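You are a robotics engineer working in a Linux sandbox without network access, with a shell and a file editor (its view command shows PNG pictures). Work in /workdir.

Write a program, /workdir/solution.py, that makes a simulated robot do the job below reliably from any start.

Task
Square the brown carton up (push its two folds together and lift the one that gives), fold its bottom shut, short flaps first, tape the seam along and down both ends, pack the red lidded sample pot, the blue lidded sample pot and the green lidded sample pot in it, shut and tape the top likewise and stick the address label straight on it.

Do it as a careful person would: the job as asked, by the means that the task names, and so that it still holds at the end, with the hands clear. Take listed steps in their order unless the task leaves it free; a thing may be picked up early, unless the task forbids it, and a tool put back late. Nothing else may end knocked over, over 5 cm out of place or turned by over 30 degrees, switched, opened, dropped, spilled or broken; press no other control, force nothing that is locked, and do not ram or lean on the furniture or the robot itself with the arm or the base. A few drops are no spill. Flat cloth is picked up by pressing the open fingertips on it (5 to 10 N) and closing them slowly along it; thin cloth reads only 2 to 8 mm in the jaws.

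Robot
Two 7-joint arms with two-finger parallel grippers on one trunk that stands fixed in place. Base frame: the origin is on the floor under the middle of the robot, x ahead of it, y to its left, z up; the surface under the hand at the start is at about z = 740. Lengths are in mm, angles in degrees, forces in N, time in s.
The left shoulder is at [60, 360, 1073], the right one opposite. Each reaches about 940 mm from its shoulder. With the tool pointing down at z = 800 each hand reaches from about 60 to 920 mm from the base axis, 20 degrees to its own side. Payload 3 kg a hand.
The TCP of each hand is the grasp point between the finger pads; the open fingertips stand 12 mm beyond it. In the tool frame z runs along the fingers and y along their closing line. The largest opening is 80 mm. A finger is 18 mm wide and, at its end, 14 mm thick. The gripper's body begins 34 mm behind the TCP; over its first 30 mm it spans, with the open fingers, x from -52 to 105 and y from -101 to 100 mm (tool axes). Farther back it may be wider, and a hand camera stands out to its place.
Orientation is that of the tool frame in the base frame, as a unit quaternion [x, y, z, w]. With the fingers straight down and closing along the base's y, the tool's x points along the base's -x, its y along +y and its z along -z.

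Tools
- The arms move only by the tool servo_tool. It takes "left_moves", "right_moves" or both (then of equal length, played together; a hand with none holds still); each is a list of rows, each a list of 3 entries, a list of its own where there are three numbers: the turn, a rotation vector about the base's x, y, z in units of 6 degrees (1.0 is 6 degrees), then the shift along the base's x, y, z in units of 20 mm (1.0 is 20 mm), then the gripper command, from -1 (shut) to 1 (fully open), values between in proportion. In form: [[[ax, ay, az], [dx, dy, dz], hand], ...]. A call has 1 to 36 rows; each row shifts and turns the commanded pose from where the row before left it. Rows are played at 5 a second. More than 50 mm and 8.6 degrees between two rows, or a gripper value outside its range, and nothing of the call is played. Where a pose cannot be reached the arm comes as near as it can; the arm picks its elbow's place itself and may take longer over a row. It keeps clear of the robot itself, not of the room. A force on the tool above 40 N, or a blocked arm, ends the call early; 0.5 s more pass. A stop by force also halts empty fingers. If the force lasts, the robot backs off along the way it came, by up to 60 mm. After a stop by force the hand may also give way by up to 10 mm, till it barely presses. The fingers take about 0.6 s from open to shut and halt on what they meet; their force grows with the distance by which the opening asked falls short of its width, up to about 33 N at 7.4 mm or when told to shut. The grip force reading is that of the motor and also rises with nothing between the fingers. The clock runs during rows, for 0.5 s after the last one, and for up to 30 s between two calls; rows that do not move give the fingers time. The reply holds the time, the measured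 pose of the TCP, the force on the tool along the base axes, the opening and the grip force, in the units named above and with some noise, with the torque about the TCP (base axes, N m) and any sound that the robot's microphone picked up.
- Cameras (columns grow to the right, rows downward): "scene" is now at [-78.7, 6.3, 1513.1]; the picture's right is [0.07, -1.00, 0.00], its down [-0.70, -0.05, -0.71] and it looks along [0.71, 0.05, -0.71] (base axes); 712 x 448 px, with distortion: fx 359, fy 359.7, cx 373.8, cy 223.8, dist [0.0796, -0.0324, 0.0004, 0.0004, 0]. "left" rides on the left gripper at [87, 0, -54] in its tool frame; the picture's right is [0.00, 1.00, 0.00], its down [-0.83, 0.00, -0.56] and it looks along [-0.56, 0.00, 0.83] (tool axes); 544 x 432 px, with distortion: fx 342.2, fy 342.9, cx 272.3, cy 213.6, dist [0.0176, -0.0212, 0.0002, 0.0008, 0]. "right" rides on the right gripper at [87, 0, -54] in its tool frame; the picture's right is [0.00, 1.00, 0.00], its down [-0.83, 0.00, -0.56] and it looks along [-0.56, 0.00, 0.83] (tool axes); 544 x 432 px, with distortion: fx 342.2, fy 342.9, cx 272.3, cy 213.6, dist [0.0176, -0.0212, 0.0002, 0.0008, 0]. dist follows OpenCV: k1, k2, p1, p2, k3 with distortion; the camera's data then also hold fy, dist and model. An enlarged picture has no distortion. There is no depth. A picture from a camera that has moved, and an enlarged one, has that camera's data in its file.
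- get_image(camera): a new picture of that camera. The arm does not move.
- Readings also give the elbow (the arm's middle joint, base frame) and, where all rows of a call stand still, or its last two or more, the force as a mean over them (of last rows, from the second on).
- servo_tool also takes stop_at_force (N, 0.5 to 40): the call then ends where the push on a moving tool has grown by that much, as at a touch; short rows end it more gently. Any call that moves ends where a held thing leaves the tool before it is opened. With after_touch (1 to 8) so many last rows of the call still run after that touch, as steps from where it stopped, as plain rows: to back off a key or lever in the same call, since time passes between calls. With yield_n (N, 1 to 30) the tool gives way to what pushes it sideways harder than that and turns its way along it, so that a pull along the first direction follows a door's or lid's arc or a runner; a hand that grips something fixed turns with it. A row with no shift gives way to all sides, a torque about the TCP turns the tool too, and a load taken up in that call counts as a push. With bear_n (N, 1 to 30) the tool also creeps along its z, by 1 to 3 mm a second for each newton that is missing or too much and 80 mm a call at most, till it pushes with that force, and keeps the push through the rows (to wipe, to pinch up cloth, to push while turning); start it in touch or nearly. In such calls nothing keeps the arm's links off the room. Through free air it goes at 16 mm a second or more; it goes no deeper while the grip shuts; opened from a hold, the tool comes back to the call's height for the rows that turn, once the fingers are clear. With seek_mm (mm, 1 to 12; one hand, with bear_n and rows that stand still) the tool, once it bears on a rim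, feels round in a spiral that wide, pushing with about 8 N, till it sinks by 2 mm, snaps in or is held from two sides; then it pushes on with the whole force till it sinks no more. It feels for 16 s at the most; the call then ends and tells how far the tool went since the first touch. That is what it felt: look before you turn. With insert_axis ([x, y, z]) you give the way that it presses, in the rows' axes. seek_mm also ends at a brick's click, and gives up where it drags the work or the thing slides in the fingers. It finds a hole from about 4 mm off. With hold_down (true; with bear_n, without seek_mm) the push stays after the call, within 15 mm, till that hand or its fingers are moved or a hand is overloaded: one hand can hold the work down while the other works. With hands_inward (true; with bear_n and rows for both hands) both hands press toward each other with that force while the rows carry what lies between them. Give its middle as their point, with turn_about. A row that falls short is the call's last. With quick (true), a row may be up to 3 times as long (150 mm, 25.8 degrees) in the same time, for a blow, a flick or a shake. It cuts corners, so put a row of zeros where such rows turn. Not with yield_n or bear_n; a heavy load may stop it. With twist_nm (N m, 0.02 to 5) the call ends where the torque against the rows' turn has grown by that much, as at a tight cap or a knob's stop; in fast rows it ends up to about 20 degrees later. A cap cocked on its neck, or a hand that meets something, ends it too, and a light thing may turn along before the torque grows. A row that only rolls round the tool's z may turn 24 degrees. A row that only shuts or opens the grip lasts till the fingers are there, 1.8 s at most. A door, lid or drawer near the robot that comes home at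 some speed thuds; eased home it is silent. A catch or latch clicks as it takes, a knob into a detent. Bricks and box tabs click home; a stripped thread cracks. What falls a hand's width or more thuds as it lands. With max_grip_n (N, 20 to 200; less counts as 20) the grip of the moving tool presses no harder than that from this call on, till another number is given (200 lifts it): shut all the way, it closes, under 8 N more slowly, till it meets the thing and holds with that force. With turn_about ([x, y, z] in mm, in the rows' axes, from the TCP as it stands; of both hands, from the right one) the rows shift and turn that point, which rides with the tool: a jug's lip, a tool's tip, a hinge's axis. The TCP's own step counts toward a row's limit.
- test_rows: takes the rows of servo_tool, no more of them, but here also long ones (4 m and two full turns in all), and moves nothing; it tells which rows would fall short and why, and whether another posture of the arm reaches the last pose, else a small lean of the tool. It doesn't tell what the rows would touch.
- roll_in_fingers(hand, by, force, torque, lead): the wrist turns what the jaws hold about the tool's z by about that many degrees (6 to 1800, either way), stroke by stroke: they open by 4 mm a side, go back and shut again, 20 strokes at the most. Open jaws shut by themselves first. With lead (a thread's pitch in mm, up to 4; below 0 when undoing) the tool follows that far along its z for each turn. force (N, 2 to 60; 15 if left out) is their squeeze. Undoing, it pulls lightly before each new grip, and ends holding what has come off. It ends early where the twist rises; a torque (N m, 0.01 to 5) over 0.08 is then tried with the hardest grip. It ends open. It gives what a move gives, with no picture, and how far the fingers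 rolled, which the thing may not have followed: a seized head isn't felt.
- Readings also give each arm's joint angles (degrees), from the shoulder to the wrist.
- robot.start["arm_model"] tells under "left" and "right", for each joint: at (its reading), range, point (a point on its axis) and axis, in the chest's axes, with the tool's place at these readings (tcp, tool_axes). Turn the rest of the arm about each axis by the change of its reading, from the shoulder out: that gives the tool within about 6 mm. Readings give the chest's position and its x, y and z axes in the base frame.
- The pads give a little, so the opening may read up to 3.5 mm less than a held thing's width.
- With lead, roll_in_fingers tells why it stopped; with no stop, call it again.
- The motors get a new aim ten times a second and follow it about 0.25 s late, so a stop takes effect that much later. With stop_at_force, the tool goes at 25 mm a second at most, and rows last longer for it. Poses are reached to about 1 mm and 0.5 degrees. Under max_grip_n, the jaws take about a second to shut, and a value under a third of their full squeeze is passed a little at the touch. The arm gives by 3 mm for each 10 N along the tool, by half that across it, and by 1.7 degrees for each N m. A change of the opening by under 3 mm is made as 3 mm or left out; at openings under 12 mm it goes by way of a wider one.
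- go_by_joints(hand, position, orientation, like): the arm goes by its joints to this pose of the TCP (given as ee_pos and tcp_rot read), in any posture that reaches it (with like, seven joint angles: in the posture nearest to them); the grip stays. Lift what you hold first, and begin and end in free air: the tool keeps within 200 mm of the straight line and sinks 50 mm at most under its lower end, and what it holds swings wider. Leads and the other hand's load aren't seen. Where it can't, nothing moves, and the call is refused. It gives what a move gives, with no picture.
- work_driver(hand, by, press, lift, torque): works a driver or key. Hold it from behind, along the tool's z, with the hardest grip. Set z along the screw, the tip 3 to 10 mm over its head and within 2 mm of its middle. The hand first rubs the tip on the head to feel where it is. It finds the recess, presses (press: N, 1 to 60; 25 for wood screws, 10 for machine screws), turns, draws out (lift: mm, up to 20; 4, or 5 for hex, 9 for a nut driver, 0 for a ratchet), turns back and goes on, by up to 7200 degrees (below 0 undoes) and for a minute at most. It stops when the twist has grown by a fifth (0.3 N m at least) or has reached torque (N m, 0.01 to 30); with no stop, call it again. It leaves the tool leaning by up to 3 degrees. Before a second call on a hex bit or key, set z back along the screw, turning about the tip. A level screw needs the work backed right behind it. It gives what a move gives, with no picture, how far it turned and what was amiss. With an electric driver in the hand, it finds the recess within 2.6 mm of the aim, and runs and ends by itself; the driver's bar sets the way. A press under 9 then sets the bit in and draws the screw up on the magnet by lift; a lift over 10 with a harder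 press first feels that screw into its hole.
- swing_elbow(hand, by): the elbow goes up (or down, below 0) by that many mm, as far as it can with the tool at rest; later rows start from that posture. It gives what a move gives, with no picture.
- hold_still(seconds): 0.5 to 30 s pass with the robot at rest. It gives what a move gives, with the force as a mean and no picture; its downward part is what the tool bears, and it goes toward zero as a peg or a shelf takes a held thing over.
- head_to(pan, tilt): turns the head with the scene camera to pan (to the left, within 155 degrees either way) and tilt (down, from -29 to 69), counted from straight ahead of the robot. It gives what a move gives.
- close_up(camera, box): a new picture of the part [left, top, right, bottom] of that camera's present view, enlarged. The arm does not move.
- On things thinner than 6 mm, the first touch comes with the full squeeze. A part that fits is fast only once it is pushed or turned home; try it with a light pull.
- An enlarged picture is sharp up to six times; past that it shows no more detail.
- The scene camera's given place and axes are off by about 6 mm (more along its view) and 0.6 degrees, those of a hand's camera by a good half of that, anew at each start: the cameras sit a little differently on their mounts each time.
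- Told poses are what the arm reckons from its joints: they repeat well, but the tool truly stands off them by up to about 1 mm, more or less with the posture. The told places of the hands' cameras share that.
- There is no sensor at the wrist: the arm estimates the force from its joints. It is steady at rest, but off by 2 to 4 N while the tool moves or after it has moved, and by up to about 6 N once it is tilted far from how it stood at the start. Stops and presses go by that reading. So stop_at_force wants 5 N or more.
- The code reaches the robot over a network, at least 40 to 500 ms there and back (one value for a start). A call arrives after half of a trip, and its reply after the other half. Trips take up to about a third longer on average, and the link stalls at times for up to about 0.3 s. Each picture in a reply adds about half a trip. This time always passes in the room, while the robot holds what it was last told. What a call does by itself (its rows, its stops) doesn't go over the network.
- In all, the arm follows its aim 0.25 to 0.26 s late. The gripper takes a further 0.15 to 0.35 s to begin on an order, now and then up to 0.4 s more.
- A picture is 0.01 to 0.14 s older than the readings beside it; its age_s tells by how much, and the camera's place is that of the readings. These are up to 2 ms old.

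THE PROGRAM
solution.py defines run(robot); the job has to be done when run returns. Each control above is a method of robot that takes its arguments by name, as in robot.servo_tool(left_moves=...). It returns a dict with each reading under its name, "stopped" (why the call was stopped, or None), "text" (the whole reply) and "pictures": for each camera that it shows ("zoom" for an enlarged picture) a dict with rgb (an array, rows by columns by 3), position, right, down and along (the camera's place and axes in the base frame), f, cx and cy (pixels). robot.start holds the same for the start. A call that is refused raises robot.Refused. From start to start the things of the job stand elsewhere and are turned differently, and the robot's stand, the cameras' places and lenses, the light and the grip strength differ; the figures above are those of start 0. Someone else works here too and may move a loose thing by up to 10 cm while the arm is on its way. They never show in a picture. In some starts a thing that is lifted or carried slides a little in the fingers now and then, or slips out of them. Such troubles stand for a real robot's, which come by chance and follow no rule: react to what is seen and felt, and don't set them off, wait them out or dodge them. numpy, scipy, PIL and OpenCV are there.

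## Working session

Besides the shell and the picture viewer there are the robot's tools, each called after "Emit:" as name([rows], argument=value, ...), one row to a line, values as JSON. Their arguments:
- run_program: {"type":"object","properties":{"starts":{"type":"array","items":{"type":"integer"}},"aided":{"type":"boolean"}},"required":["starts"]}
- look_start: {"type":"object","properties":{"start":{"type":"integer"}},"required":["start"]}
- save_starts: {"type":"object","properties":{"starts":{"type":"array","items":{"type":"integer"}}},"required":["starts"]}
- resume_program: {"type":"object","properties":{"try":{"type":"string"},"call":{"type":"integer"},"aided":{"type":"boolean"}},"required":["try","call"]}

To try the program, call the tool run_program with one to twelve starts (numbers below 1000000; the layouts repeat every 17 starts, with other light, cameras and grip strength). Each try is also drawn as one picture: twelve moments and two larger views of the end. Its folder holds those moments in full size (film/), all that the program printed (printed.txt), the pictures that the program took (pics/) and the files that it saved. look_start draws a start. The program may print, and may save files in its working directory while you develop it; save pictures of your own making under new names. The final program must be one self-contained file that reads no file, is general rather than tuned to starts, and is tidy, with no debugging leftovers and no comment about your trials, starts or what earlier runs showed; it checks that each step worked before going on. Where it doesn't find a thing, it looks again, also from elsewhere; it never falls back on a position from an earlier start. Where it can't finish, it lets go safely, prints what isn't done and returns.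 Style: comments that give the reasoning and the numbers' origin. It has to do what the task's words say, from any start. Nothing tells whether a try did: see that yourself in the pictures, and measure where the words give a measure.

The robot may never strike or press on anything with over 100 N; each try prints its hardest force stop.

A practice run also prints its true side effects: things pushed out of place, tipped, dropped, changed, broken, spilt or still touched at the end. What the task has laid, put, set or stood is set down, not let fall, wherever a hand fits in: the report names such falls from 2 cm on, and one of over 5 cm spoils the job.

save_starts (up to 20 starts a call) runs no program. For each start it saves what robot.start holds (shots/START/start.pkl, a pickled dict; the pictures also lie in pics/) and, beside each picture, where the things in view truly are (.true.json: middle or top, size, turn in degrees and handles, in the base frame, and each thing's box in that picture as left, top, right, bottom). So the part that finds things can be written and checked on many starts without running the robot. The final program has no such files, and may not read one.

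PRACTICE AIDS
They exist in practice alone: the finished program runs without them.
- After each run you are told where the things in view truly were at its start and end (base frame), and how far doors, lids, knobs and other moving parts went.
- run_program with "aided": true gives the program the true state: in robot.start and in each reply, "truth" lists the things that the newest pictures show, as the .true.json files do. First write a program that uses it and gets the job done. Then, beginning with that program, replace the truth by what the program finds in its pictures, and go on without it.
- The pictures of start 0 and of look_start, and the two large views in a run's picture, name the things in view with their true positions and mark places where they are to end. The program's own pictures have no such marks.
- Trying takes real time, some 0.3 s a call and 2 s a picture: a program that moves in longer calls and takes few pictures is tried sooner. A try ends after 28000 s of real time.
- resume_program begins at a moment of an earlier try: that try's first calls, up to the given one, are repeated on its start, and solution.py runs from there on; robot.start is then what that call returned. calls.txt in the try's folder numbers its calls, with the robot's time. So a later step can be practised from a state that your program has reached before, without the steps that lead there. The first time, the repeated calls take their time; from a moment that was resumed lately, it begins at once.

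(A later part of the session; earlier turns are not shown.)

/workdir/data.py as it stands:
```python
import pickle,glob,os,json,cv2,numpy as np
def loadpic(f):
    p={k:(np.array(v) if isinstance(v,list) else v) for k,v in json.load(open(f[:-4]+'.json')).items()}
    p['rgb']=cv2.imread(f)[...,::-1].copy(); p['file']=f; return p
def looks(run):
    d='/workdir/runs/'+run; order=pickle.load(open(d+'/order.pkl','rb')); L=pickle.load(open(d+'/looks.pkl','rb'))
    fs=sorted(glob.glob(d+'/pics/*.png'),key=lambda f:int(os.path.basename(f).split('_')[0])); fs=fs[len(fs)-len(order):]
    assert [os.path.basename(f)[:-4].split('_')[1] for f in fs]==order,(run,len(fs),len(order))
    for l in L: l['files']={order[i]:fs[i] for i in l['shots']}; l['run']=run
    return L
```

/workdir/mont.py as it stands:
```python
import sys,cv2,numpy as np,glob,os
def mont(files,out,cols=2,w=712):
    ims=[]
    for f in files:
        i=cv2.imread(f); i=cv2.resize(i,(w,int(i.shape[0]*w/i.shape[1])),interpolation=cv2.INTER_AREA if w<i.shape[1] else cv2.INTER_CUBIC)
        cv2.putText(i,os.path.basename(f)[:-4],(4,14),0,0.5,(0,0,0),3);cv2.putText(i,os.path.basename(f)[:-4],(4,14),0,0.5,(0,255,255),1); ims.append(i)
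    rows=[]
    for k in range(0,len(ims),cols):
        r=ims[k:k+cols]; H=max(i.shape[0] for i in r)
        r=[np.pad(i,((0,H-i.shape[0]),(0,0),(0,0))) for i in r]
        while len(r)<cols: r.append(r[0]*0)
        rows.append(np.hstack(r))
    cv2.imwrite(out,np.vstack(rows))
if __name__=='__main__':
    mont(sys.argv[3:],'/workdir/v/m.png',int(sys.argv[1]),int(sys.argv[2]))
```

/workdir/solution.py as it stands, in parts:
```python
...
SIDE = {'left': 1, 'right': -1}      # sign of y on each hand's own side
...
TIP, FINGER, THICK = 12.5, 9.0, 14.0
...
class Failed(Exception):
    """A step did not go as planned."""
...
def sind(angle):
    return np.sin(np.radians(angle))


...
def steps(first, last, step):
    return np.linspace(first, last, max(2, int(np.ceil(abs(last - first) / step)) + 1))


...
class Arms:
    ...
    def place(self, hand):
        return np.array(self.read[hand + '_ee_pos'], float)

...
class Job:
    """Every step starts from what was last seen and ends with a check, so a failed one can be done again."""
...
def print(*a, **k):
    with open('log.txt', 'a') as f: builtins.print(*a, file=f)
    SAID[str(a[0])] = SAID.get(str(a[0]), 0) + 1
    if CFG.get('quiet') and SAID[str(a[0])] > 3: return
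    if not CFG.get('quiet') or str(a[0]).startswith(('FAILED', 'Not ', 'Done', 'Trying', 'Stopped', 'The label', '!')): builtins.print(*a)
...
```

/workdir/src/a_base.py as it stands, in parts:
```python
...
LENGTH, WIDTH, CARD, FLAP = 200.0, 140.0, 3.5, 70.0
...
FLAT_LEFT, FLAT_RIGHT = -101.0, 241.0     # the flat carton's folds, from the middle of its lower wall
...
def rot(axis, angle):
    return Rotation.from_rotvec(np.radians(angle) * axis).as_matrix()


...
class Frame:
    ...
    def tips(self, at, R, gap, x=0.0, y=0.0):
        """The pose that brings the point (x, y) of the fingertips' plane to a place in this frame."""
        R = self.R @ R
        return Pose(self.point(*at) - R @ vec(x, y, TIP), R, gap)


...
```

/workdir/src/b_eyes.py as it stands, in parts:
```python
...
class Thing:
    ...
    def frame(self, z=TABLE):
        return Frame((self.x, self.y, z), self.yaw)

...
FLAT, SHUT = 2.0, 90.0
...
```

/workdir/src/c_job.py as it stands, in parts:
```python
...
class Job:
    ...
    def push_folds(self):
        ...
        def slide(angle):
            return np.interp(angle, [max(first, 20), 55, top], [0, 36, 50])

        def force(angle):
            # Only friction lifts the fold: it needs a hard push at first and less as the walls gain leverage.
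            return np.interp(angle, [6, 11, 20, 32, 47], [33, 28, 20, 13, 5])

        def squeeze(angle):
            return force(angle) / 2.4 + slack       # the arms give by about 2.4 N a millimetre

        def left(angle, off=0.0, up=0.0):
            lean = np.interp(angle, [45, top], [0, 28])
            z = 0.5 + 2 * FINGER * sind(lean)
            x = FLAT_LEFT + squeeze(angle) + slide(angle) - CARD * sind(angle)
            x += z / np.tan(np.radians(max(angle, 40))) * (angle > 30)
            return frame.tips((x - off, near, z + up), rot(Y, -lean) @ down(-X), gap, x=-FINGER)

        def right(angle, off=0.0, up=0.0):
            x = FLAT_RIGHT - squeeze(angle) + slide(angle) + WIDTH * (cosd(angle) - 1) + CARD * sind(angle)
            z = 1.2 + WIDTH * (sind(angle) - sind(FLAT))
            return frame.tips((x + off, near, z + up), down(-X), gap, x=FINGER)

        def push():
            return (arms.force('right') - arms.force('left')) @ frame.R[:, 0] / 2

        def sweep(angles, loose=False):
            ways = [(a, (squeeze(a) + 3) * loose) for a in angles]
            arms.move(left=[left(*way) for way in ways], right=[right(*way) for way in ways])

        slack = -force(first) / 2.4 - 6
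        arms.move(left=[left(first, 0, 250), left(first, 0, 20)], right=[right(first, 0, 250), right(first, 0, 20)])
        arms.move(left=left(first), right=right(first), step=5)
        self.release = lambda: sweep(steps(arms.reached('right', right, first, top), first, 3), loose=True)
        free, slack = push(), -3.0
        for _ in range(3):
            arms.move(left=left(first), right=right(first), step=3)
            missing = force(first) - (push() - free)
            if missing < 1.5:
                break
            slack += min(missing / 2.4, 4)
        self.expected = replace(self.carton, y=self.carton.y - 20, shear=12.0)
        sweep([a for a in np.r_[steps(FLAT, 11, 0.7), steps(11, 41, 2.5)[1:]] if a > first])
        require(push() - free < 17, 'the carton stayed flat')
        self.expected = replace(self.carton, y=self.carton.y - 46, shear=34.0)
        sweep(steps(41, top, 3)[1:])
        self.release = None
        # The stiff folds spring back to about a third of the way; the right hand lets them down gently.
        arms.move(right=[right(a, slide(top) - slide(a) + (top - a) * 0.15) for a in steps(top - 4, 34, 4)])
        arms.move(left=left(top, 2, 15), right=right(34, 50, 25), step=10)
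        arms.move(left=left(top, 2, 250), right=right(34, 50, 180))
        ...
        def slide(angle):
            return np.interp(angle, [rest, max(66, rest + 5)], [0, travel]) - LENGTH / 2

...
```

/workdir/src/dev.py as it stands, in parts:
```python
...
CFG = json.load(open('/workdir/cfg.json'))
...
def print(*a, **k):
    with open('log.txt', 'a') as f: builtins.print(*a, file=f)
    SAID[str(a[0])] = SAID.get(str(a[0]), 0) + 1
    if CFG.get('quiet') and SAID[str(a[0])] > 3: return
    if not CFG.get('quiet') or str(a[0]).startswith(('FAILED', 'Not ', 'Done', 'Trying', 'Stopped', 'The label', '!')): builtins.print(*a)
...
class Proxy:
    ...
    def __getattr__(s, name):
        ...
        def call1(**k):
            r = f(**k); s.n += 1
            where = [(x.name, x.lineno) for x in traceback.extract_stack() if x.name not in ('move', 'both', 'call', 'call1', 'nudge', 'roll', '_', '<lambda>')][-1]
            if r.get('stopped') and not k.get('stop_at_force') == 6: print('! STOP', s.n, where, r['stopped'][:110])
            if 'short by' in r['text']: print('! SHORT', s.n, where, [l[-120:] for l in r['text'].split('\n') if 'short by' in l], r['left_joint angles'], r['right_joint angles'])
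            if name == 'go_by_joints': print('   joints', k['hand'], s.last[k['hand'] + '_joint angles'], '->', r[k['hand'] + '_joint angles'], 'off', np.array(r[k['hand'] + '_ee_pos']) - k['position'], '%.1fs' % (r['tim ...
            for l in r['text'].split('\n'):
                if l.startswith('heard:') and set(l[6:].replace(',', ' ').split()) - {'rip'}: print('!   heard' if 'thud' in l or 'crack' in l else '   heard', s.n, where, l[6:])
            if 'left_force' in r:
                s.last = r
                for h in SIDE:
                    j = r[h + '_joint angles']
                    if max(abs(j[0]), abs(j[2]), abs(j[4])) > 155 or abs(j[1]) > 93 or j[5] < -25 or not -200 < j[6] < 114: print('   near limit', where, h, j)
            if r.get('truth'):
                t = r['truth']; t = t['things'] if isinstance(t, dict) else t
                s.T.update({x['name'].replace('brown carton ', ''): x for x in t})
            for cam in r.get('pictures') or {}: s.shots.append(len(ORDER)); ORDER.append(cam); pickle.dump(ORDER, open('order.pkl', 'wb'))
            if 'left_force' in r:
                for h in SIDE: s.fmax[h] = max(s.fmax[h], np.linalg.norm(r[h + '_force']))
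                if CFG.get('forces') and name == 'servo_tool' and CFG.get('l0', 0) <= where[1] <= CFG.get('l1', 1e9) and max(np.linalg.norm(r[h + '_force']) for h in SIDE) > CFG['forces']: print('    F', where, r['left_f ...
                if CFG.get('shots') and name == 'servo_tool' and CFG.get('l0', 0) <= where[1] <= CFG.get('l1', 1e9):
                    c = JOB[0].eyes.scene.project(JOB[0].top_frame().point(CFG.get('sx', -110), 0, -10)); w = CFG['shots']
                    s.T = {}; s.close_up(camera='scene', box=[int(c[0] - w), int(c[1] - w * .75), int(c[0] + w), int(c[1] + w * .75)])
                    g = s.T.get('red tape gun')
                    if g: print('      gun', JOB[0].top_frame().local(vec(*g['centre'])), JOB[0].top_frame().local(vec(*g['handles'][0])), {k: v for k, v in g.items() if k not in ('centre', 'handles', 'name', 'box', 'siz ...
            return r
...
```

Emit:
resume_program(try="068_start6", call=16, aided=true)

```text
start 6: the program ran to its end; ended at 176 s after 71 calls; force stops 2, the hardest at 40 N; side effects: none; picture: runs/080_start6/film.png
truly, at the start (base frame, mm): brown carton middle [690.0, 52.0, 742.0], turned -93.0 degrees; red lidded sample pot middle [574.0, -245.0, 770.0], turned -87.0 degrees; brown carton inside top [641.0, 54.0, 813.0], turned -93.0 degrees; blue lidded sample pot middle [654.0, -240.0, 770.0], turned -87.0 degrees; green lidded sample pot middle [734.0, -236.0, 770.0], turned -87.0 degrees; address label middle [723.0, 316.0, 823.0], turned -128.0 degrees; brown carton left bottom flap middle [605.0, 86.0, 748.0], turned to 0.0 degrees (shut 90.0, open 0.0); brown carton front bottom flap middle [599.0, 56.0, 742.0], turned to 0.0 degrees (shut 90.0, open 0.0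); brown carton left wall middle [692.0, 82.0, 748.0], turned to 2.0 degrees (shut 90.0, open 0.0); label feeder middle [749.0, 296.0, 785.0], turned -128.0 degrees; red tape gun middle [699.0, -362.0, 777.0], turned 3.0 degrees; brown carton back bottom flap middle [593.0, -83.0, 751.0], turned to 0.0 degrees (shut 90.0, open 0.0); brown carton right bottom flap middle [595.0, -114.0, 744.0], turned to -0.0 degrees (shut 90.0, open 0.0); sample board middle [704.0, -322.0, 744.0], turned -87.0 degrees; brown carton right wall middle [682.0, -118.0, 744.0], turned to 2.0 degrees (shut 90.0, open 0.0); label board middle [737.0, 306.0, 744.0], turned -128.0 degrees
truly, at the end (base frame, mm): brown carton middle [576.0, 44.0, 742.0], turned -90.0 degrees; red lidded sample pot middle [575.0, -245.0, 770.0], turned -87.0 degrees; brown carton inside top [527.0, 44.0, 813.0], turned -90.0 degrees; blue lidded sample pot middle [654.0, -240.0, 770.0], turned -87.0 degrees; green lidded sample pot middle [734.0, -235.0, 770.0], turned -87.0 degrees; address label middle [723.0, 316.0, 823.0], turned -128.0 degrees; red tape gun middle [700.0, -362.0, 777.0], turned 3.0 degrees; label feeder middle [749.0, 296.0, 785.0], turned -128.0 degrees; sample board middle [704.0, -322.0, 744.0], turned -87.0 degrees; brown carton right wall middle [576.0, -125.0, 757.0], turned to 12.8 degrees (shut 90.0, open 0.0); brown carton back wall middle [576.0, -93.0, 777.0], turned to 167.2 degrees (shut 90.0, open 0.0); label board middle [737.0, 306.0, 744.0], turned -128.0 degrees; brown carton right bottom flap middle [488.0, -124.0, 758.0], turned to 0.4 degrees (shut 90.0, open 0.0); brown carton back bottom flap middle [484.0, -92.0, 777.0], turned to 0.0 degrees (shut 90.0, open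 0.0); brown carton right top flap middle [663.0, -125.0, 757.0], turned to -0.0 degrees (shut 90.0, open 0.0); brown carton back top flap middle [667.0, -93.0, 777.0], turned to 0.0 degrees (shut 90.0, open 0.0)
truly, parts that move: brown carton left bottom flap turns from 90 (shut) to 0 (open) degrees: 0 at the start, 0 to 0 on the way, 0 at the end; brown carton front bottom flap turns from 90 (shut) to 0 (open) degrees: 0 at the start, 0 to 0.1 on the way, 0.1 at the end; brown carton left wall turns from 90 (shut) to 0 (open) degrees: 2 at the start, 2 to 47.5 on the way, 13 at the end; brown carton back bottom flap turns from 90 (shut) to 0 (open) degrees: 0 at the start, 0 to 0 on the way, 0 at the end; brown carton right bottom flap turns from 90 (shut) to 0 (open) degrees: -0 at the start, -0 to 0.5 on the way, 0.4 at the end; brown carton right wall turns from 90 (shut) to 0 (open) degrees: 2 at the start, 2 to 47.5 on the way, 12.8 at the end; brown carton back wall turns from 90 (shut) to 0 (open) degrees: 178 at the start, 132.5 to 178 on the way, 167.2 at the end; brown carton back top flap turns from 90 (shut) to 0 (open) degrees: 0 at the start, 0 to 0 on the way, 0 at the end
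 right [32.4, -9.3, -27.7, 126.4, -4.7, 62.0, 7.1] -> [2.8, -8.2, 0.6, 126.6, 0.4, 61.7, 3.1] off [0.5 0.3 0.2] 1.8s 
Trying again: injected fail.
   look attempt side [576.2 48.2 -89.6 7.2] err [-0.8 0.2 -0.2 -0.3] q 0.38
    F ('slide_flat', 977) [-2.8, 3.1, 12.8] [-4.5, -1.8, 15.6] 0.0 [ 579. -152.  764.] [] [-0.15, 0.18, 0.09] 
   still side [575.6 46.9 -89.5 3.1] err [-1.4 -1.1 0.2 1.1] q 0.43 d 1.5
    F ('slide_flat', 979) [-0.1, -2.7, 9.3] [1.5, -4.6, 13.9] 0.0 [ 578. -146.  764.] [] [-0.08, -0.03, 0.01] 
   look slide_flat side [575.6 53.7 -89.9 5.6] err [-0.4 -0.3 0.1 -0.2] q 0.37
    F ('push_folds', 1024) [-2.6, 23.2, 3.1] [0.2, -22.5, 2.2] 16.4 [ 550. -195.  763.] [] [-0.15, 0.01, 0.26] 
    F ('push_folds', 1024) [-3.8, 32.1, 5.2] [-0.4, -31.5, 2.6] 16.4 [ 550. -195.  762.] [] [-0.21, -0.01, 0.35] 
! STOP 58 ('sweep', 1016) stopped in row 20 (left hand): the force on the tool passed its limit at 40 N (the readings are from after the
Trying again: stopped in row 20 (left hand): the force on the tool passed its limit at 40 N (the readings are from after the stop); the commanded pose is now the measured one.
   look attempt side [575. 46.9 -90.1 9.9] err [ 0. 0.9 -0.1 -0.3] q 0.37
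    F ('slide_flat', 977) [-4.7, 1.3, 12.6] [-4.8, -3.8, 18.0] 0.0 [ 575. -151.  764.] [] [0.1, 0.27, 0.17] 
   still side [574.3 46.3 -90.3 3.7] err [-1.7 -1.7 0. 1.7] q 0.42 d 0.9
    F ('slide_flat', 979) [-0.3, -5.5, 8.5] [-1.0, -6.4, 15.4] 0.0 [ 577. -145.  764.] [] [0.02, -0.09, 0.09] 
   look slide_flat side [575.4 54.4 -90. 5.5] err [-0.6 -0.6 0. -0.2] q 0.38
    F ('push_folds', 1024) [-0.6, 22.8, 5.4] [-0.5, -18.9, 1.1] 16.4 [ 547. -194.  761.] [] [-0.13, 0.03, 0.14] 
    F ('push_folds', 1024) [-1.6, 32.4, 7.3] [-0.1, -27.7, 1.5] 16.4 [ 547. -194.  760.] [] [-0.18, -0.03, 0.28] 
    F ('push_folds', 1024) [-1.7, 34.7, 7.9] [-1.1, -30.3, 1.9] 16.4 [ 548. -194.  760.] [] [-0.17, -0.04, 0.35] 
    F ('sweep', 1016) [0.2, 10.1, 0.9] [-0.1, -7.2, 2.7] 16.4 [ 547. -182.  840.] [] [0.09, -0.03, -0.14] 
! STOP 82 ('sweep', 1016) stopped in row 4 (left hand): the force on the tool passed its limit at 40 N (the readings are from after the 
   joints left [31.7, -10.1, -32.7, 127.0, -5.9, 61.4, 2.3] -> [-1.0, -8.5, -1.2, 127.0, -0.5, 61.2, -2.1] off [ 0.3 -0.1  0.1] 1.9s 
FAILED 1 (Failed(Failed('stopped in row 4 (left hand): the force on the tool passed its limit at 40 N (the readings are from after the stop); the commanded pose is now the measured one')), [795, 43])
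```

```bash
cd /workdir && cat > edge.py <<'P'
import sys,glob
from data import *
from mont import mont
fs=[]
for s in sys.argv[1:]:
    f=glob.glob('shots/%s/pics/*scene.png'%s)[0]; p=loadpic(f)
    xs,ys=np.meshgrid(np.arange(620,460,-0.5),np.arange(300,-300,-0.5),indexing='ij')
    P=np.dstack([xs,ys,xs*0+740])-p['position']; c=P@np.array([p['right'],p['down'],p['along']]).T
    K=np.array([[p['f'],0,p['cx']],[0,p['fy'],p['cy']],[0,0,1]])
    uv=cv2.projectPoints(c.reshape(-1,3),np.zeros(3),np.zeros(3),K,p['dist'].astype(float))[0].reshape(xs.shape+(2,)).astype(np.float32)
    im=cv2.remap(p['rgb'][...,::-1].copy(),uv[...,0],uv[...,1],cv2.INTER_CUBIC)
    g=im.mean(2); e=[]
    for y in (200,130,0,-130):
        col=g[:,int((300-y)*2)-10:int((300-y)*2)+10].mean(1); d=col[:-6]-col[6:]; d[:100]=0; e.append(620-(d.argmax()+3)/2)
    print(s,e)
    for x in (520,540): cv2.line(im,(0,(620-x)*2),(1200,(620-x)*2),(0,0,255),1)
    cv2.imwrite('v/e%s.png'%s,im); fs.append('v/e%s.png'%s)
mont(fs,'v/m.png',3,600)
P
ls shots | tr '\n' ' '; python3 edge.py 0 1 2 3 4 5 6 7 8 9 10 11 12 13 14 15 16
```

```text
0 1 10 11 12 13 14 15 16 2 3 4 5 6 7 8 9 0 [np.float64(538.0), np.float64(538.5), np.float64(537.5), np.float64(535.0)]
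1 [np.float64(525.5), np.float64(525.5), np.float64(524.5), np.float64(523.0)]
2 [np.float64(518.5), np.float64(541.5), np.float64(518.0), np.float64(518.5)]
3 [np.float64(521.5), np.float64(520.5), np.float64(520.5), np.float64(521.5)]
4 [np.float64(510.0), np.float64(510.5), np.float64(509.5), np.float64(509.0)]
5 [np.float64(519.0), np.float64(518.5), np.float64(520.5), np.float64(520.5)]
6 [np.float64(516.0), np.float64(515.5), np.float64(515.5), np.float64(515.0)]
7 [np.float64(521.0), np.float64(521.5), np.float64(522.5), np.float64(524.0)]
8 [np.float64(521.0), np.float64(522.0), np.float64(524.0), np.float64(526.0)]
9 [np.float64(525.5), np.float64(524.0), np.float64(525.0), np.float64(526.0)]
10 [np.float64(525.5), np.float64(526.5), np.float64(526.5), np.float64(527.5)]
11 [np.float64(519.0), np.float64(520.5), np.float64(520.0), np.float64(521.5)]
12 [np.float64(515.0), np.float64(515.5), np.float64(517.5), np.float64(517.5)]
13 [np.float64(516.0), np.float64(514.5), np.float64(546.0), np.float64(515.5)]
14 [np.float64(534.5), np.float64(534.5), np.float64(534.5), np.float64(531.5)]
15 [np.float64(538.0), np.float64(537.5), np.float64(536.5), np.float64(534.5)]
16 [np.float64(522.0), np.float64(522.5), np.float64(523.0), np.float64(523.0)]
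```

View /workdir/v/m.png

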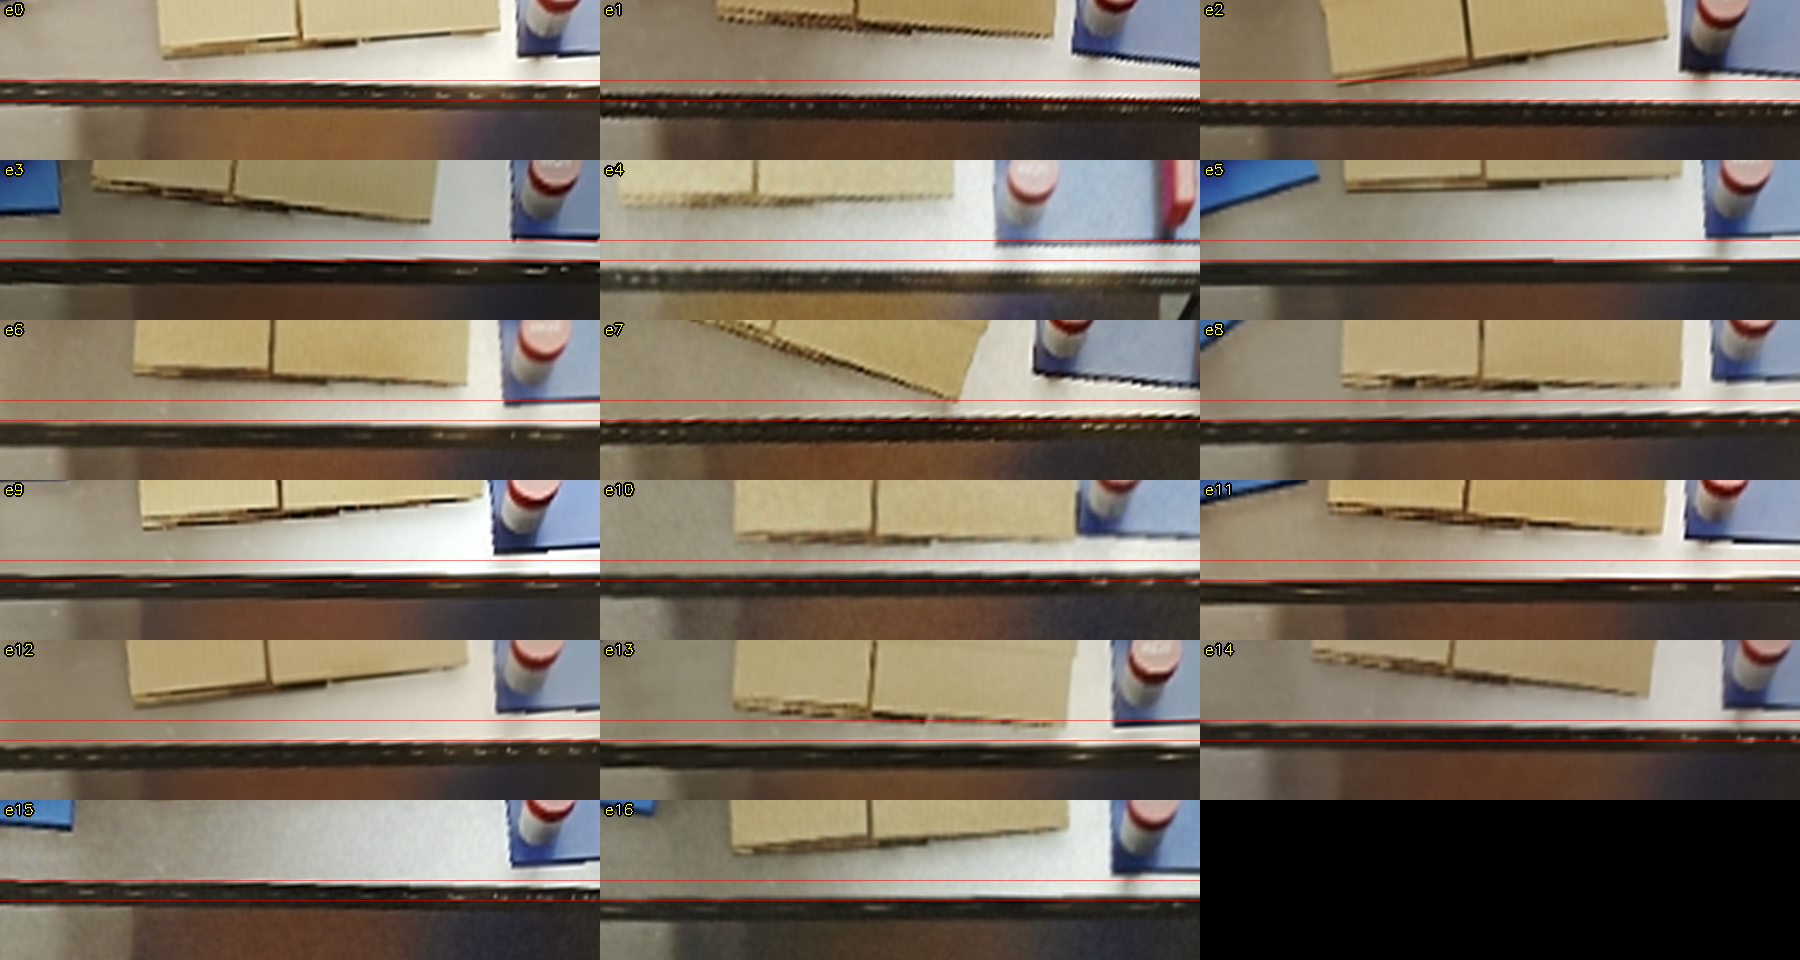

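```bash
cd /workdir && python3 - <<'P'
s=open('src/dev.py').read()
s=s.replace("print('! STOP', s.n, where, r['stopped'][:110])","print('! STOP', s.n, where, r['stopped'][:70], *[r[h + x] for h in SIDE for x in ('_ee_pos', '_force', '_wrist_torque', '_joint angles', '_elbow')])")
s=s.replace("r['right_joint angles'] if CFG.get('joints') else '')","*([r['right_joint angles'], r['left_joint angles'], r['left_ee_pos'], r['left_wrist_torque']] if CFG.get('joints') else ()))")
open('src/dev.py','w').write(s)
P
grep -n "near limit" runs/080_start6/log.txt | cut -c1-150; ./mk from 68:6 1;  ./mk joints tries=1 forces=5 l0=1000 l1=1050 stop=2 from 68:6 1; cat >> solution.py <<'P'
_old = Job.overfold
def _again(s):
    raise Failed('enough')
Job.overfold = _again
P
```

```text
resume 068_start6 call 16
resume 068_start6 call 16
```

Emit:
resume_program(try="068_start6", call=16, aided=true)

```text
start 6: the program ran to its end; ended at 84 s after 30 calls; force stops 0; side effects: none; picture: runs/081_start6/film.png
truly, at the start (base frame, mm): brown carton middle [690.0, 52.0, 742.0], turned -93.0 degrees; red lidded sample pot middle [574.0, -245.0, 770.0], turned -87.0 degrees; brown carton inside top [641.0, 54.0, 813.0], turned -93.0 degrees; blue lidded sample pot middle [654.0, -240.0, 770.0], turned -87.0 degrees; green lidded sample pot middle [734.0, -236.0, 770.0], turned -87.0 degrees; address label middle [723.0, 316.0, 823.0], turned -128.0 degrees; brown carton left bottom flap middle [605.0, 86.0, 748.0], turned to 0.0 degrees (shut 90.0, open 0.0); brown carton front bottom flap middle [599.0, 56.0, 742.0], turned to 0.0 degrees (shut 90.0, open 0.0); brown carton left wall middle [692.0, 82.0, 748.0], turned to 2.0 degrees (shut 90.0,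 open 0.0); label feeder middle [749.0, 296.0, 785.0], turned -128.0 degrees; red tape gun middle [699.0, -362.0, 777.0], turned 3.0 degrees; brown carton back bottom flap middle [593.0, -83.0, 751.0], turned to 0.0 degrees (shut 90.0, open 0.0); brown carton right bottom flap middle [595.0, -114.0, 744.0], turned to -0.0 degrees (shut 90.0, open 0.0); sample board middle [704.0, -322.0, 744.0], turned -87.0 degrees; brown carton right wall middle [682.0, -118.0, 744.0], turned to 2.0 degrees (shut 90.0, open 0.0); label board middle [737.0, 306.0, 744.0], turned -128.0 degrees
truly, at the end (base frame, mm): brown carton middle [578.0, 5.0, 742.0], turned -90.0 degrees; red lidded sample pot middle [575.0, -245.0, 770.0], turned -87.0 degrees; brown carton inside top [528.0, 5.0, 813.0], turned -90.0 degrees; blue lidded sample pot middle [654.0, -240.0, 770.0], turned -87.0 degrees; green lidded sample pot middle [734.0, -235.0, 770.0], turned -87.0 degrees; address label middle [723.0, 316.0, 823.0], turned -128.0 degrees; brown carton back wall middle [578.0, -107.0, 829.0], turned to 143.3 degrees (shut 90.0, open 0.0); brown carton back bottom flap middle [487.0, -108.0, 829.0], turned to 0.0 degrees (shut 90.0, open 0.0); brown carton right wall middle [578.0, -153.0, 784.0], turned to 36.7 degrees (shut 90.0, open 0.0); red tape gun middle [700.0, -362.0, 777.0], turned 3.0 degrees; brown carton right bottom flap middle [491.0, -153.0, 784.0], turned to 0.0 degrees (shut 90.0, open 0.0); brown carton back top flap middle [669.0, -107.0, 829.0], turned to 0.0 degrees (shut 90.0, open 0.0); brown carton right top flap middle [666.0, -152.0, 784.0], turned to 0.0 degrees (shut 90.0, open 0.0); label feeder middle [749.0, 296.0, 785.0], turned -128.0 degrees; sample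 board middle [704.0, -322.0, 744.0], turned -87.0 degrees; label board middle [737.0, 306.0, 744.0], turned -128.0 degrees
truly, parts that move: brown carton left bottom flap turns from 90 (shut) to 0 (open) degrees: 0 at the start, 0 to 0 on the way, 0 at the end; brown carton front bottom flap turns from 90 (shut) to 0 (open) degrees: 0 at the start, 0 to 0.1 on the way, 0.1 at the end; brown carton left wall turns from 90 (shut) to 0 (open) degrees: 2 at the start, 2 to 90.9 on the way, 36.7 at the end; brown carton back bottom flap turns from 90 (shut) to 0 (open) degrees: 0 at the start, 0 to 0 on the way, 0 at the end; brown carton right bottom flap turns from 90 (shut) to 0 (open) degrees: -0 at the start, -0 to -0 on the way, 0 at the end; brown carton right wall turns from 90 (shut) to 0 (open) degrees: 2 at the start, 2 to 90.9 on the way, 36.7 at the end; brown carton back wall turns from 90 (shut) to 0 (open) degrees: 178 at the start, 89.1 to 178 on the way, 143.3 at the end; brown carton back top flap turns from 90 (shut) to 0 (open) degrees: 0 at the start, 0 to 0 on the way, 0 at the end
1 square the carton [call 16 t20]
   still side [690.1 50.3 -92.8 2. ] err [-0.9 -1.7 0.2 0. ] q 0.41 d 0.6
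   look slide_flat side [576.5 55.5 -89.8 2. ] err [-0.5 -1.5 -0.1 0. ] q 0.41
    F ('push_folds', 1024) [-0.4, 21.5, 2.9] [-0.7, -22.3, 4.0] 16.4 [ 551. -192.  755.] [] [-0.19, -0.01, 0.29] [30.2, 31.6, -9.3, 130.5, 13.4, 19.1, 99.6] [46.3, 34.7, -20.6, 127.8, 30.4, 22.4, -88.8] [547.6, 164.5, 753.3] [0.39, -0.16, -0.1]
    F ('push_folds', 1024) [-2.0, 30.5, 4.7] [0.2, -31.5, 4.0] 16.4 [ 551. -192.  755.] [] [-0.23, -0.02, 0.36] [30.6, 31.6, -9.6, 130.4, 13.2, 19.3, 99.9] [46.5, 34.7, -20.8, 127.8, 30.2, 22.6, -88.3] [547.6, 164.4, 753.3] [0.46, -0.23, -0.21]
    F ('push_folds', 1024) [-1.8, 30.6, 4.4] [-0.1, -33.8, 4.5] 16.4 [ 551. -192.  755.] [] [-0.24, -0.01, 0.37] [30.6, 31.7, -9.7, 130.4, 13.2, 19.3, 99.9] [46.6, 34.8, -20.8, 127.8, 30.1, 22.6, -88.3] [547.6, 164.5, 753.3] [0.47, -0.22, -0.2]
    F ('sweep', 1016) [-0.3, 11.9, -0.1] [1.3, -8.3, 4.9] 16.4 [ 551. -180.  844.] [] [-0.04, 0.11, -0.04] [34.8, 18.8, -13.9, 132.8, 8.4, 29.3, 104.1] [48.5, 35.6, -21.0, 126.3, 31.5, 23.2, -87.7] [547.6, 144.5, 752.8] [0.09, -0.21, -0.15]
    F ('sweep', 1016) [-0.2, 4.9, -1.9] [1.7, -4.9, 2.4] 16.4 [ 550. -119.  891.] [] [0.07, 0.13, 0.05] [39.5, 15.7, -13.2, 127.8, 5.4, 37.1, 112.2] [15.8, 33.8, 9.1, 125.1, 67.2, 22.7, -130.0] [547.2, 119.6, 755.3] [-0.08, -0.16, -0.02]
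   look push_folds side [577.3 4.5 -89.9 36.7] err [-0.7 -0.5 0.1 -0. ] q 0.41
   joints right [39.2, -10.0, -34.3, 126.5, -6.4, 62.0, 8.6] -> [2.5, -8.3, 0.9, 126.9, 0.1, 61.4, 3.4] off [ 0.  -0.1 -0.3] 2.0s time: 83.8|left_ee_pos: [559.1, 379.6, 1081.2]|left_tcp_rot: [0.003, 1.0, 0.0, 0.0]|left_force: [0.1, 0.3, 0.0]|left_wrist_torque: [0.06, -0.05, 0.02]
FAILED 1 (Failed(Failed('enough')), [795, 43])
```

```bash
cd /workdir && sed -i 's/z = 0.5 + 2 \* FINGER \* sind(lean)/z = 2 + 2 * FINGER * sind(lean)/' src/c_job.py && ./mk quiet tries=11 stop=2 from 68:6 1 && python3 - <<'P'
s=open('solution.py').read()
s=s.replace("z = 2 + 2 * FINGER * sind(lean)","z = (0.5, 2)[len(TR) % 2] + 2 * FINGER * sind(lean)")
s=s.replace("        slack = -force(first) / 2.4 - 6\n","        slack = -force(first) / 2.4 - 6; TR.append(1)\n")
s=s.replace("steps(11, 41, 2.5)[1:]] if a > first])","steps(11, 51, 2.5)[1:]] if a > first]); builtins.print('ok', len(TR), arms.force('left'), arms.place('left')); raise Failed('x')")
s+="\nTR=[]\n"
s=s.replace("SAID[str(a[0])] > 3","SAID[str(a[0])] > 3 and 'STOP' not in str(a[0])")
open('solution.py','w').write(s)
P
```

```text
resume 068_start6 call 16
```

Emit:
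resume_program(try="068_start6", call=16, aided=true)

```text
start 6: the program ran to its end; ended at 602 s after 263 calls; force stops 3, the hardest at 40 N; side effects: none; picture: runs/082_start6/film.png
truly, at the start (base frame, mm): brown carton middle [690.0, 52.0, 742.0], turned -93.0 degrees; red lidded sample pot middle [574.0, -245.0, 770.0], turned -87.0 degrees; brown carton inside top [641.0, 54.0, 813.0], turned -93.0 degrees; blue lidded sample pot middle [654.0, -240.0, 770.0], turned -87.0 degrees; green lidded sample pot middle [734.0, -236.0, 770.0], turned -87.0 degrees; address label middle [723.0, 316.0, 823.0], turned -128.0 degrees; brown carton left bottom flap middle [605.0, 86.0, 748.0], turned to 0.0 degrees (shut 90.0, open 0.0); brown carton front bottom flap middle [599.0, 56.0, 742.0], turned to 0.0 degrees (shut 90.0, open 0.0); brown carton left wall middle [692.0, 82.0, 748.0], turned to 2.0 degrees (shut 90.0, open 0.0); label feeder middle [749.0, 296.0, 785.0], turned -128.0 degrees; red tape gun middle [699.0, -362.0, 777.0], turned 3.0 degrees; brown carton back bottom flap middle [593.0, -83.0, 751.0], turned to 0.0 degrees (shut 90.0, open 0.0); brown carton right bottom flap middle [595.0, -114.0, 744.0], turned to -0.0 degrees (shut 90.0, open 0.0); sample board middle [704.0, -322.0, 744.0], turned -87.0 degrees; brown carton right wall middle [682.0, -118.0, 744.0], turned to 2.0 degrees (shut 90.0, open 0.0); label board middle [737.0, 306.0, 744.0], turned -128.0 degrees
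truly, at the end (base frame, mm): brown carton middle [576.0, 43.0, 742.0], turned -91.0 degrees; red lidded sample pot middle [575.0, -245.0, 770.0], turned -87.0 degrees; brown carton inside top [526.0, 44.0, 813.0], turned -91.0 degrees; blue lidded sample pot middle [654.0, -240.0, 770.0], turned -87.0 degrees; green lidded sample pot middle [734.0, -235.0, 770.0], turned -87.0 degrees; address label middle [723.0, 316.0, 823.0], turned -128.0 degrees; red tape gun middle [700.0, -362.0, 777.0], turned 3.0 degrees; label feeder middle [749.0, 296.0, 785.0], turned -128.0 degrees; sample board middle [704.0, -322.0, 744.0], turned -87.0 degrees; brown carton right wall middle [574.0, -125.0, 758.0], turned to 13.7 degrees (shut 90.0, open 0.0); brown carton back wall middle [574.0, -93.0, 779.0], turned to 166.3 degrees (shut 90.0, open 0.0); label board middle [737.0, 306.0, 744.0], turned -128.0 degrees; brown carton right bottom flap middle [486.0, -124.0, 759.0], turned to 0.3 degrees (shut 90.0, open 0.0); brown carton back bottom flap middle [483.0, -91.0, 779.0], turned to 0.0 degrees (shut 90.0, open 0.0); brown carton right top flap middle [661.0, -126.0, 758.0], turned to 0.0 degrees (shut 90.0, open 0.0); brown carton back top flap middle [665.0, -94.0, 779.0], turned to 0.0 degrees (shut 90.0, open 0.0)
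truly, parts that move: brown carton left bottom flap turns from 90 (shut) to 0 (open) degrees: 0 at the start, 0 to 0 on the way, 0 at the end; brown carton front bottom flap turns from 90 (shut) to 0 (open) degrees: 0 at the start, 0 to 0.1 on the way, 0.1 at the end; brown carton left wall turns from 90 (shut) to 0 (open) degrees: 2 at the start, 2 to 52.9 on the way, 13.9 at the end; brown carton back bottom flap turns from 90 (shut) to 0 (open) degrees: 0 at the start, 0 to 0 on the way, 0 at the end; brown carton right bottom flap turns from 90 (shut) to 0 (open) degrees: -0 at the start, -0 to 0.4 on the way, 0.3 at the end; brown carton right wall turns from 90 (shut) to 0 (open) degrees: 2 at the start, 2 to 52.9 on the way, 13.7 at the end; brown carton back wall turns from 90 (shut) to 0 (open) degrees: 178 at the start, 127.1 to 178 on the way, 166.3 at the end; brown carton back top flap turns from 90 (shut) to 0 (open) degrees: 0 at the start, 0 to 0 on the way, 0 at the end
ok 1 [-1.9  8.2 -2.6] [546.8 133.3 754.4]
Trying again: x.
ok 2 [-0.5  7.7 -2.7] [546.6 131.2 753.5]
Trying again: x.
ok 3 [-1.2  7.7 -2. ] [545.9 136.7 753.1]
Trying again: x.
! STOP 107 ('sweep', 1016) stopped in row 24 (left hand): the force on the tool passed its limit  [547.7, 138.6, 752.7] [1.6, 2.6, -2.1] [0.08, 0.1, -0.07] [37.9, 33.7, -11.1, 127.2, 26.5, 20.1, -85.8] [261.1, 222.9, 1291.0] [547.4, -174.4, 857.2] [1.7, -1.2, 0.7] [-0.22, 0.43, 0.2] [31.3, 16.6, -10.0, 133.0, 5.7, 31.1, 106.9] [211.1, -285.1, 1352.9]
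Trying again: stopped in row 24 (left hand): the force on the tool passed its limit at 40 N (the readings are from after the stop); the commanded pose is now the measured one.
ok 5 [ 0.9  8.8 -2.9] [549.3 133.4 753. ]
! STOP 153 ('sweep', 1016) stopped in row 20 (left hand): the force on the tool passed its limit  [548.8, 152.4, 752.3] [-0.9, 1.5, 1.4] [0.33, -0.1, -0.09] [41.7, 34.2, -15.7, 127.3, 24.4, 21.4, -84.0] [256.0, 215.0, 1289.9] [546.1, -181.5, 831.4] [1.5, -2.9, 1.1] [-0.07, 0.33, -0.01] [31.0, 19.9, -10.1, 133.4, 6.9, 27.6, 105.5] [225.0, -278.0, 1342.9]
Trying again: stopped in row 20 (left hand): the force on the tool passed its limit at 40 N (the readings are from after the stop); the commanded pose is now the measured one.
ok 7 [ 0.   7.8 -3.8] [548.2 130.4 753.9]
! STOP 201 ('sweep', 1016) stopped in row 23 (left hand): the force on the tool passed its limit  [548.5, 148.0, 752.5] [0.3, 2.4, -0.3] [0.17, -0.07, -0.06] [42.3, 34.3, -15.9, 127.0, 23.8, 21.6, -82.9] [254.9, 213.0, 1289.0] [549.4, -175.7, 845.8] [1.3, -1.9, 1.7] [-0.13, 0.26, 0.13] [32.9, 18.5, -11.6, 132.6, 6.9, 29.7, 105.7] [216.9, -277.8, 1347.1]
Trying again: stopped in row 23 (left hand): the force on the tool passed its limit at 40 N (the readings are from after the stop); the commanded pose is now the measured one.
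ok 9 [ 0.2  6.8 -1.8] [549.5 130.3 753.6]
ok 10 [ 0.   9.  -3.4] [548.  138.7 753.5]
ok 11 [-0.3  8.7 -1.8] [549.1 135.2 753.4]
FAILED 1 (Failed(Failed('x')), [795, 43])
```

```bash
cd /workdir && python3 - <<'P'
s=open('src/c_job.py').read()
old=s[s.index("            z = 2 + 2 * FINGER * sind(lean)"):s.index("            return frame.tips((x - off, near, z + up), rot(Y, -lean)")]
s=s.replace(old,"""            # The fingertips stay 3 mm clear of the table as they slide: in touch with it they can jam.
            rise = 2 * FINGER * sind(lean)
            x = FLAT_LEFT + squeeze(angle) + slide(angle) - CARD * sind(angle) + rise / np.tan(np.radians(angle))
            z = np.interp(angle, [11, 25], [2, 3]) + rise
""")
s=s.replace("z = 1.2 + WIDTH * (sind(angle) - sind(FLAT))","z = 1.7 + WIDTH * (sind(angle) - sind(FLAT))")
open('src/c_job.py','w').write(s)
P
./mk quiet
```

```text
(no output)
```

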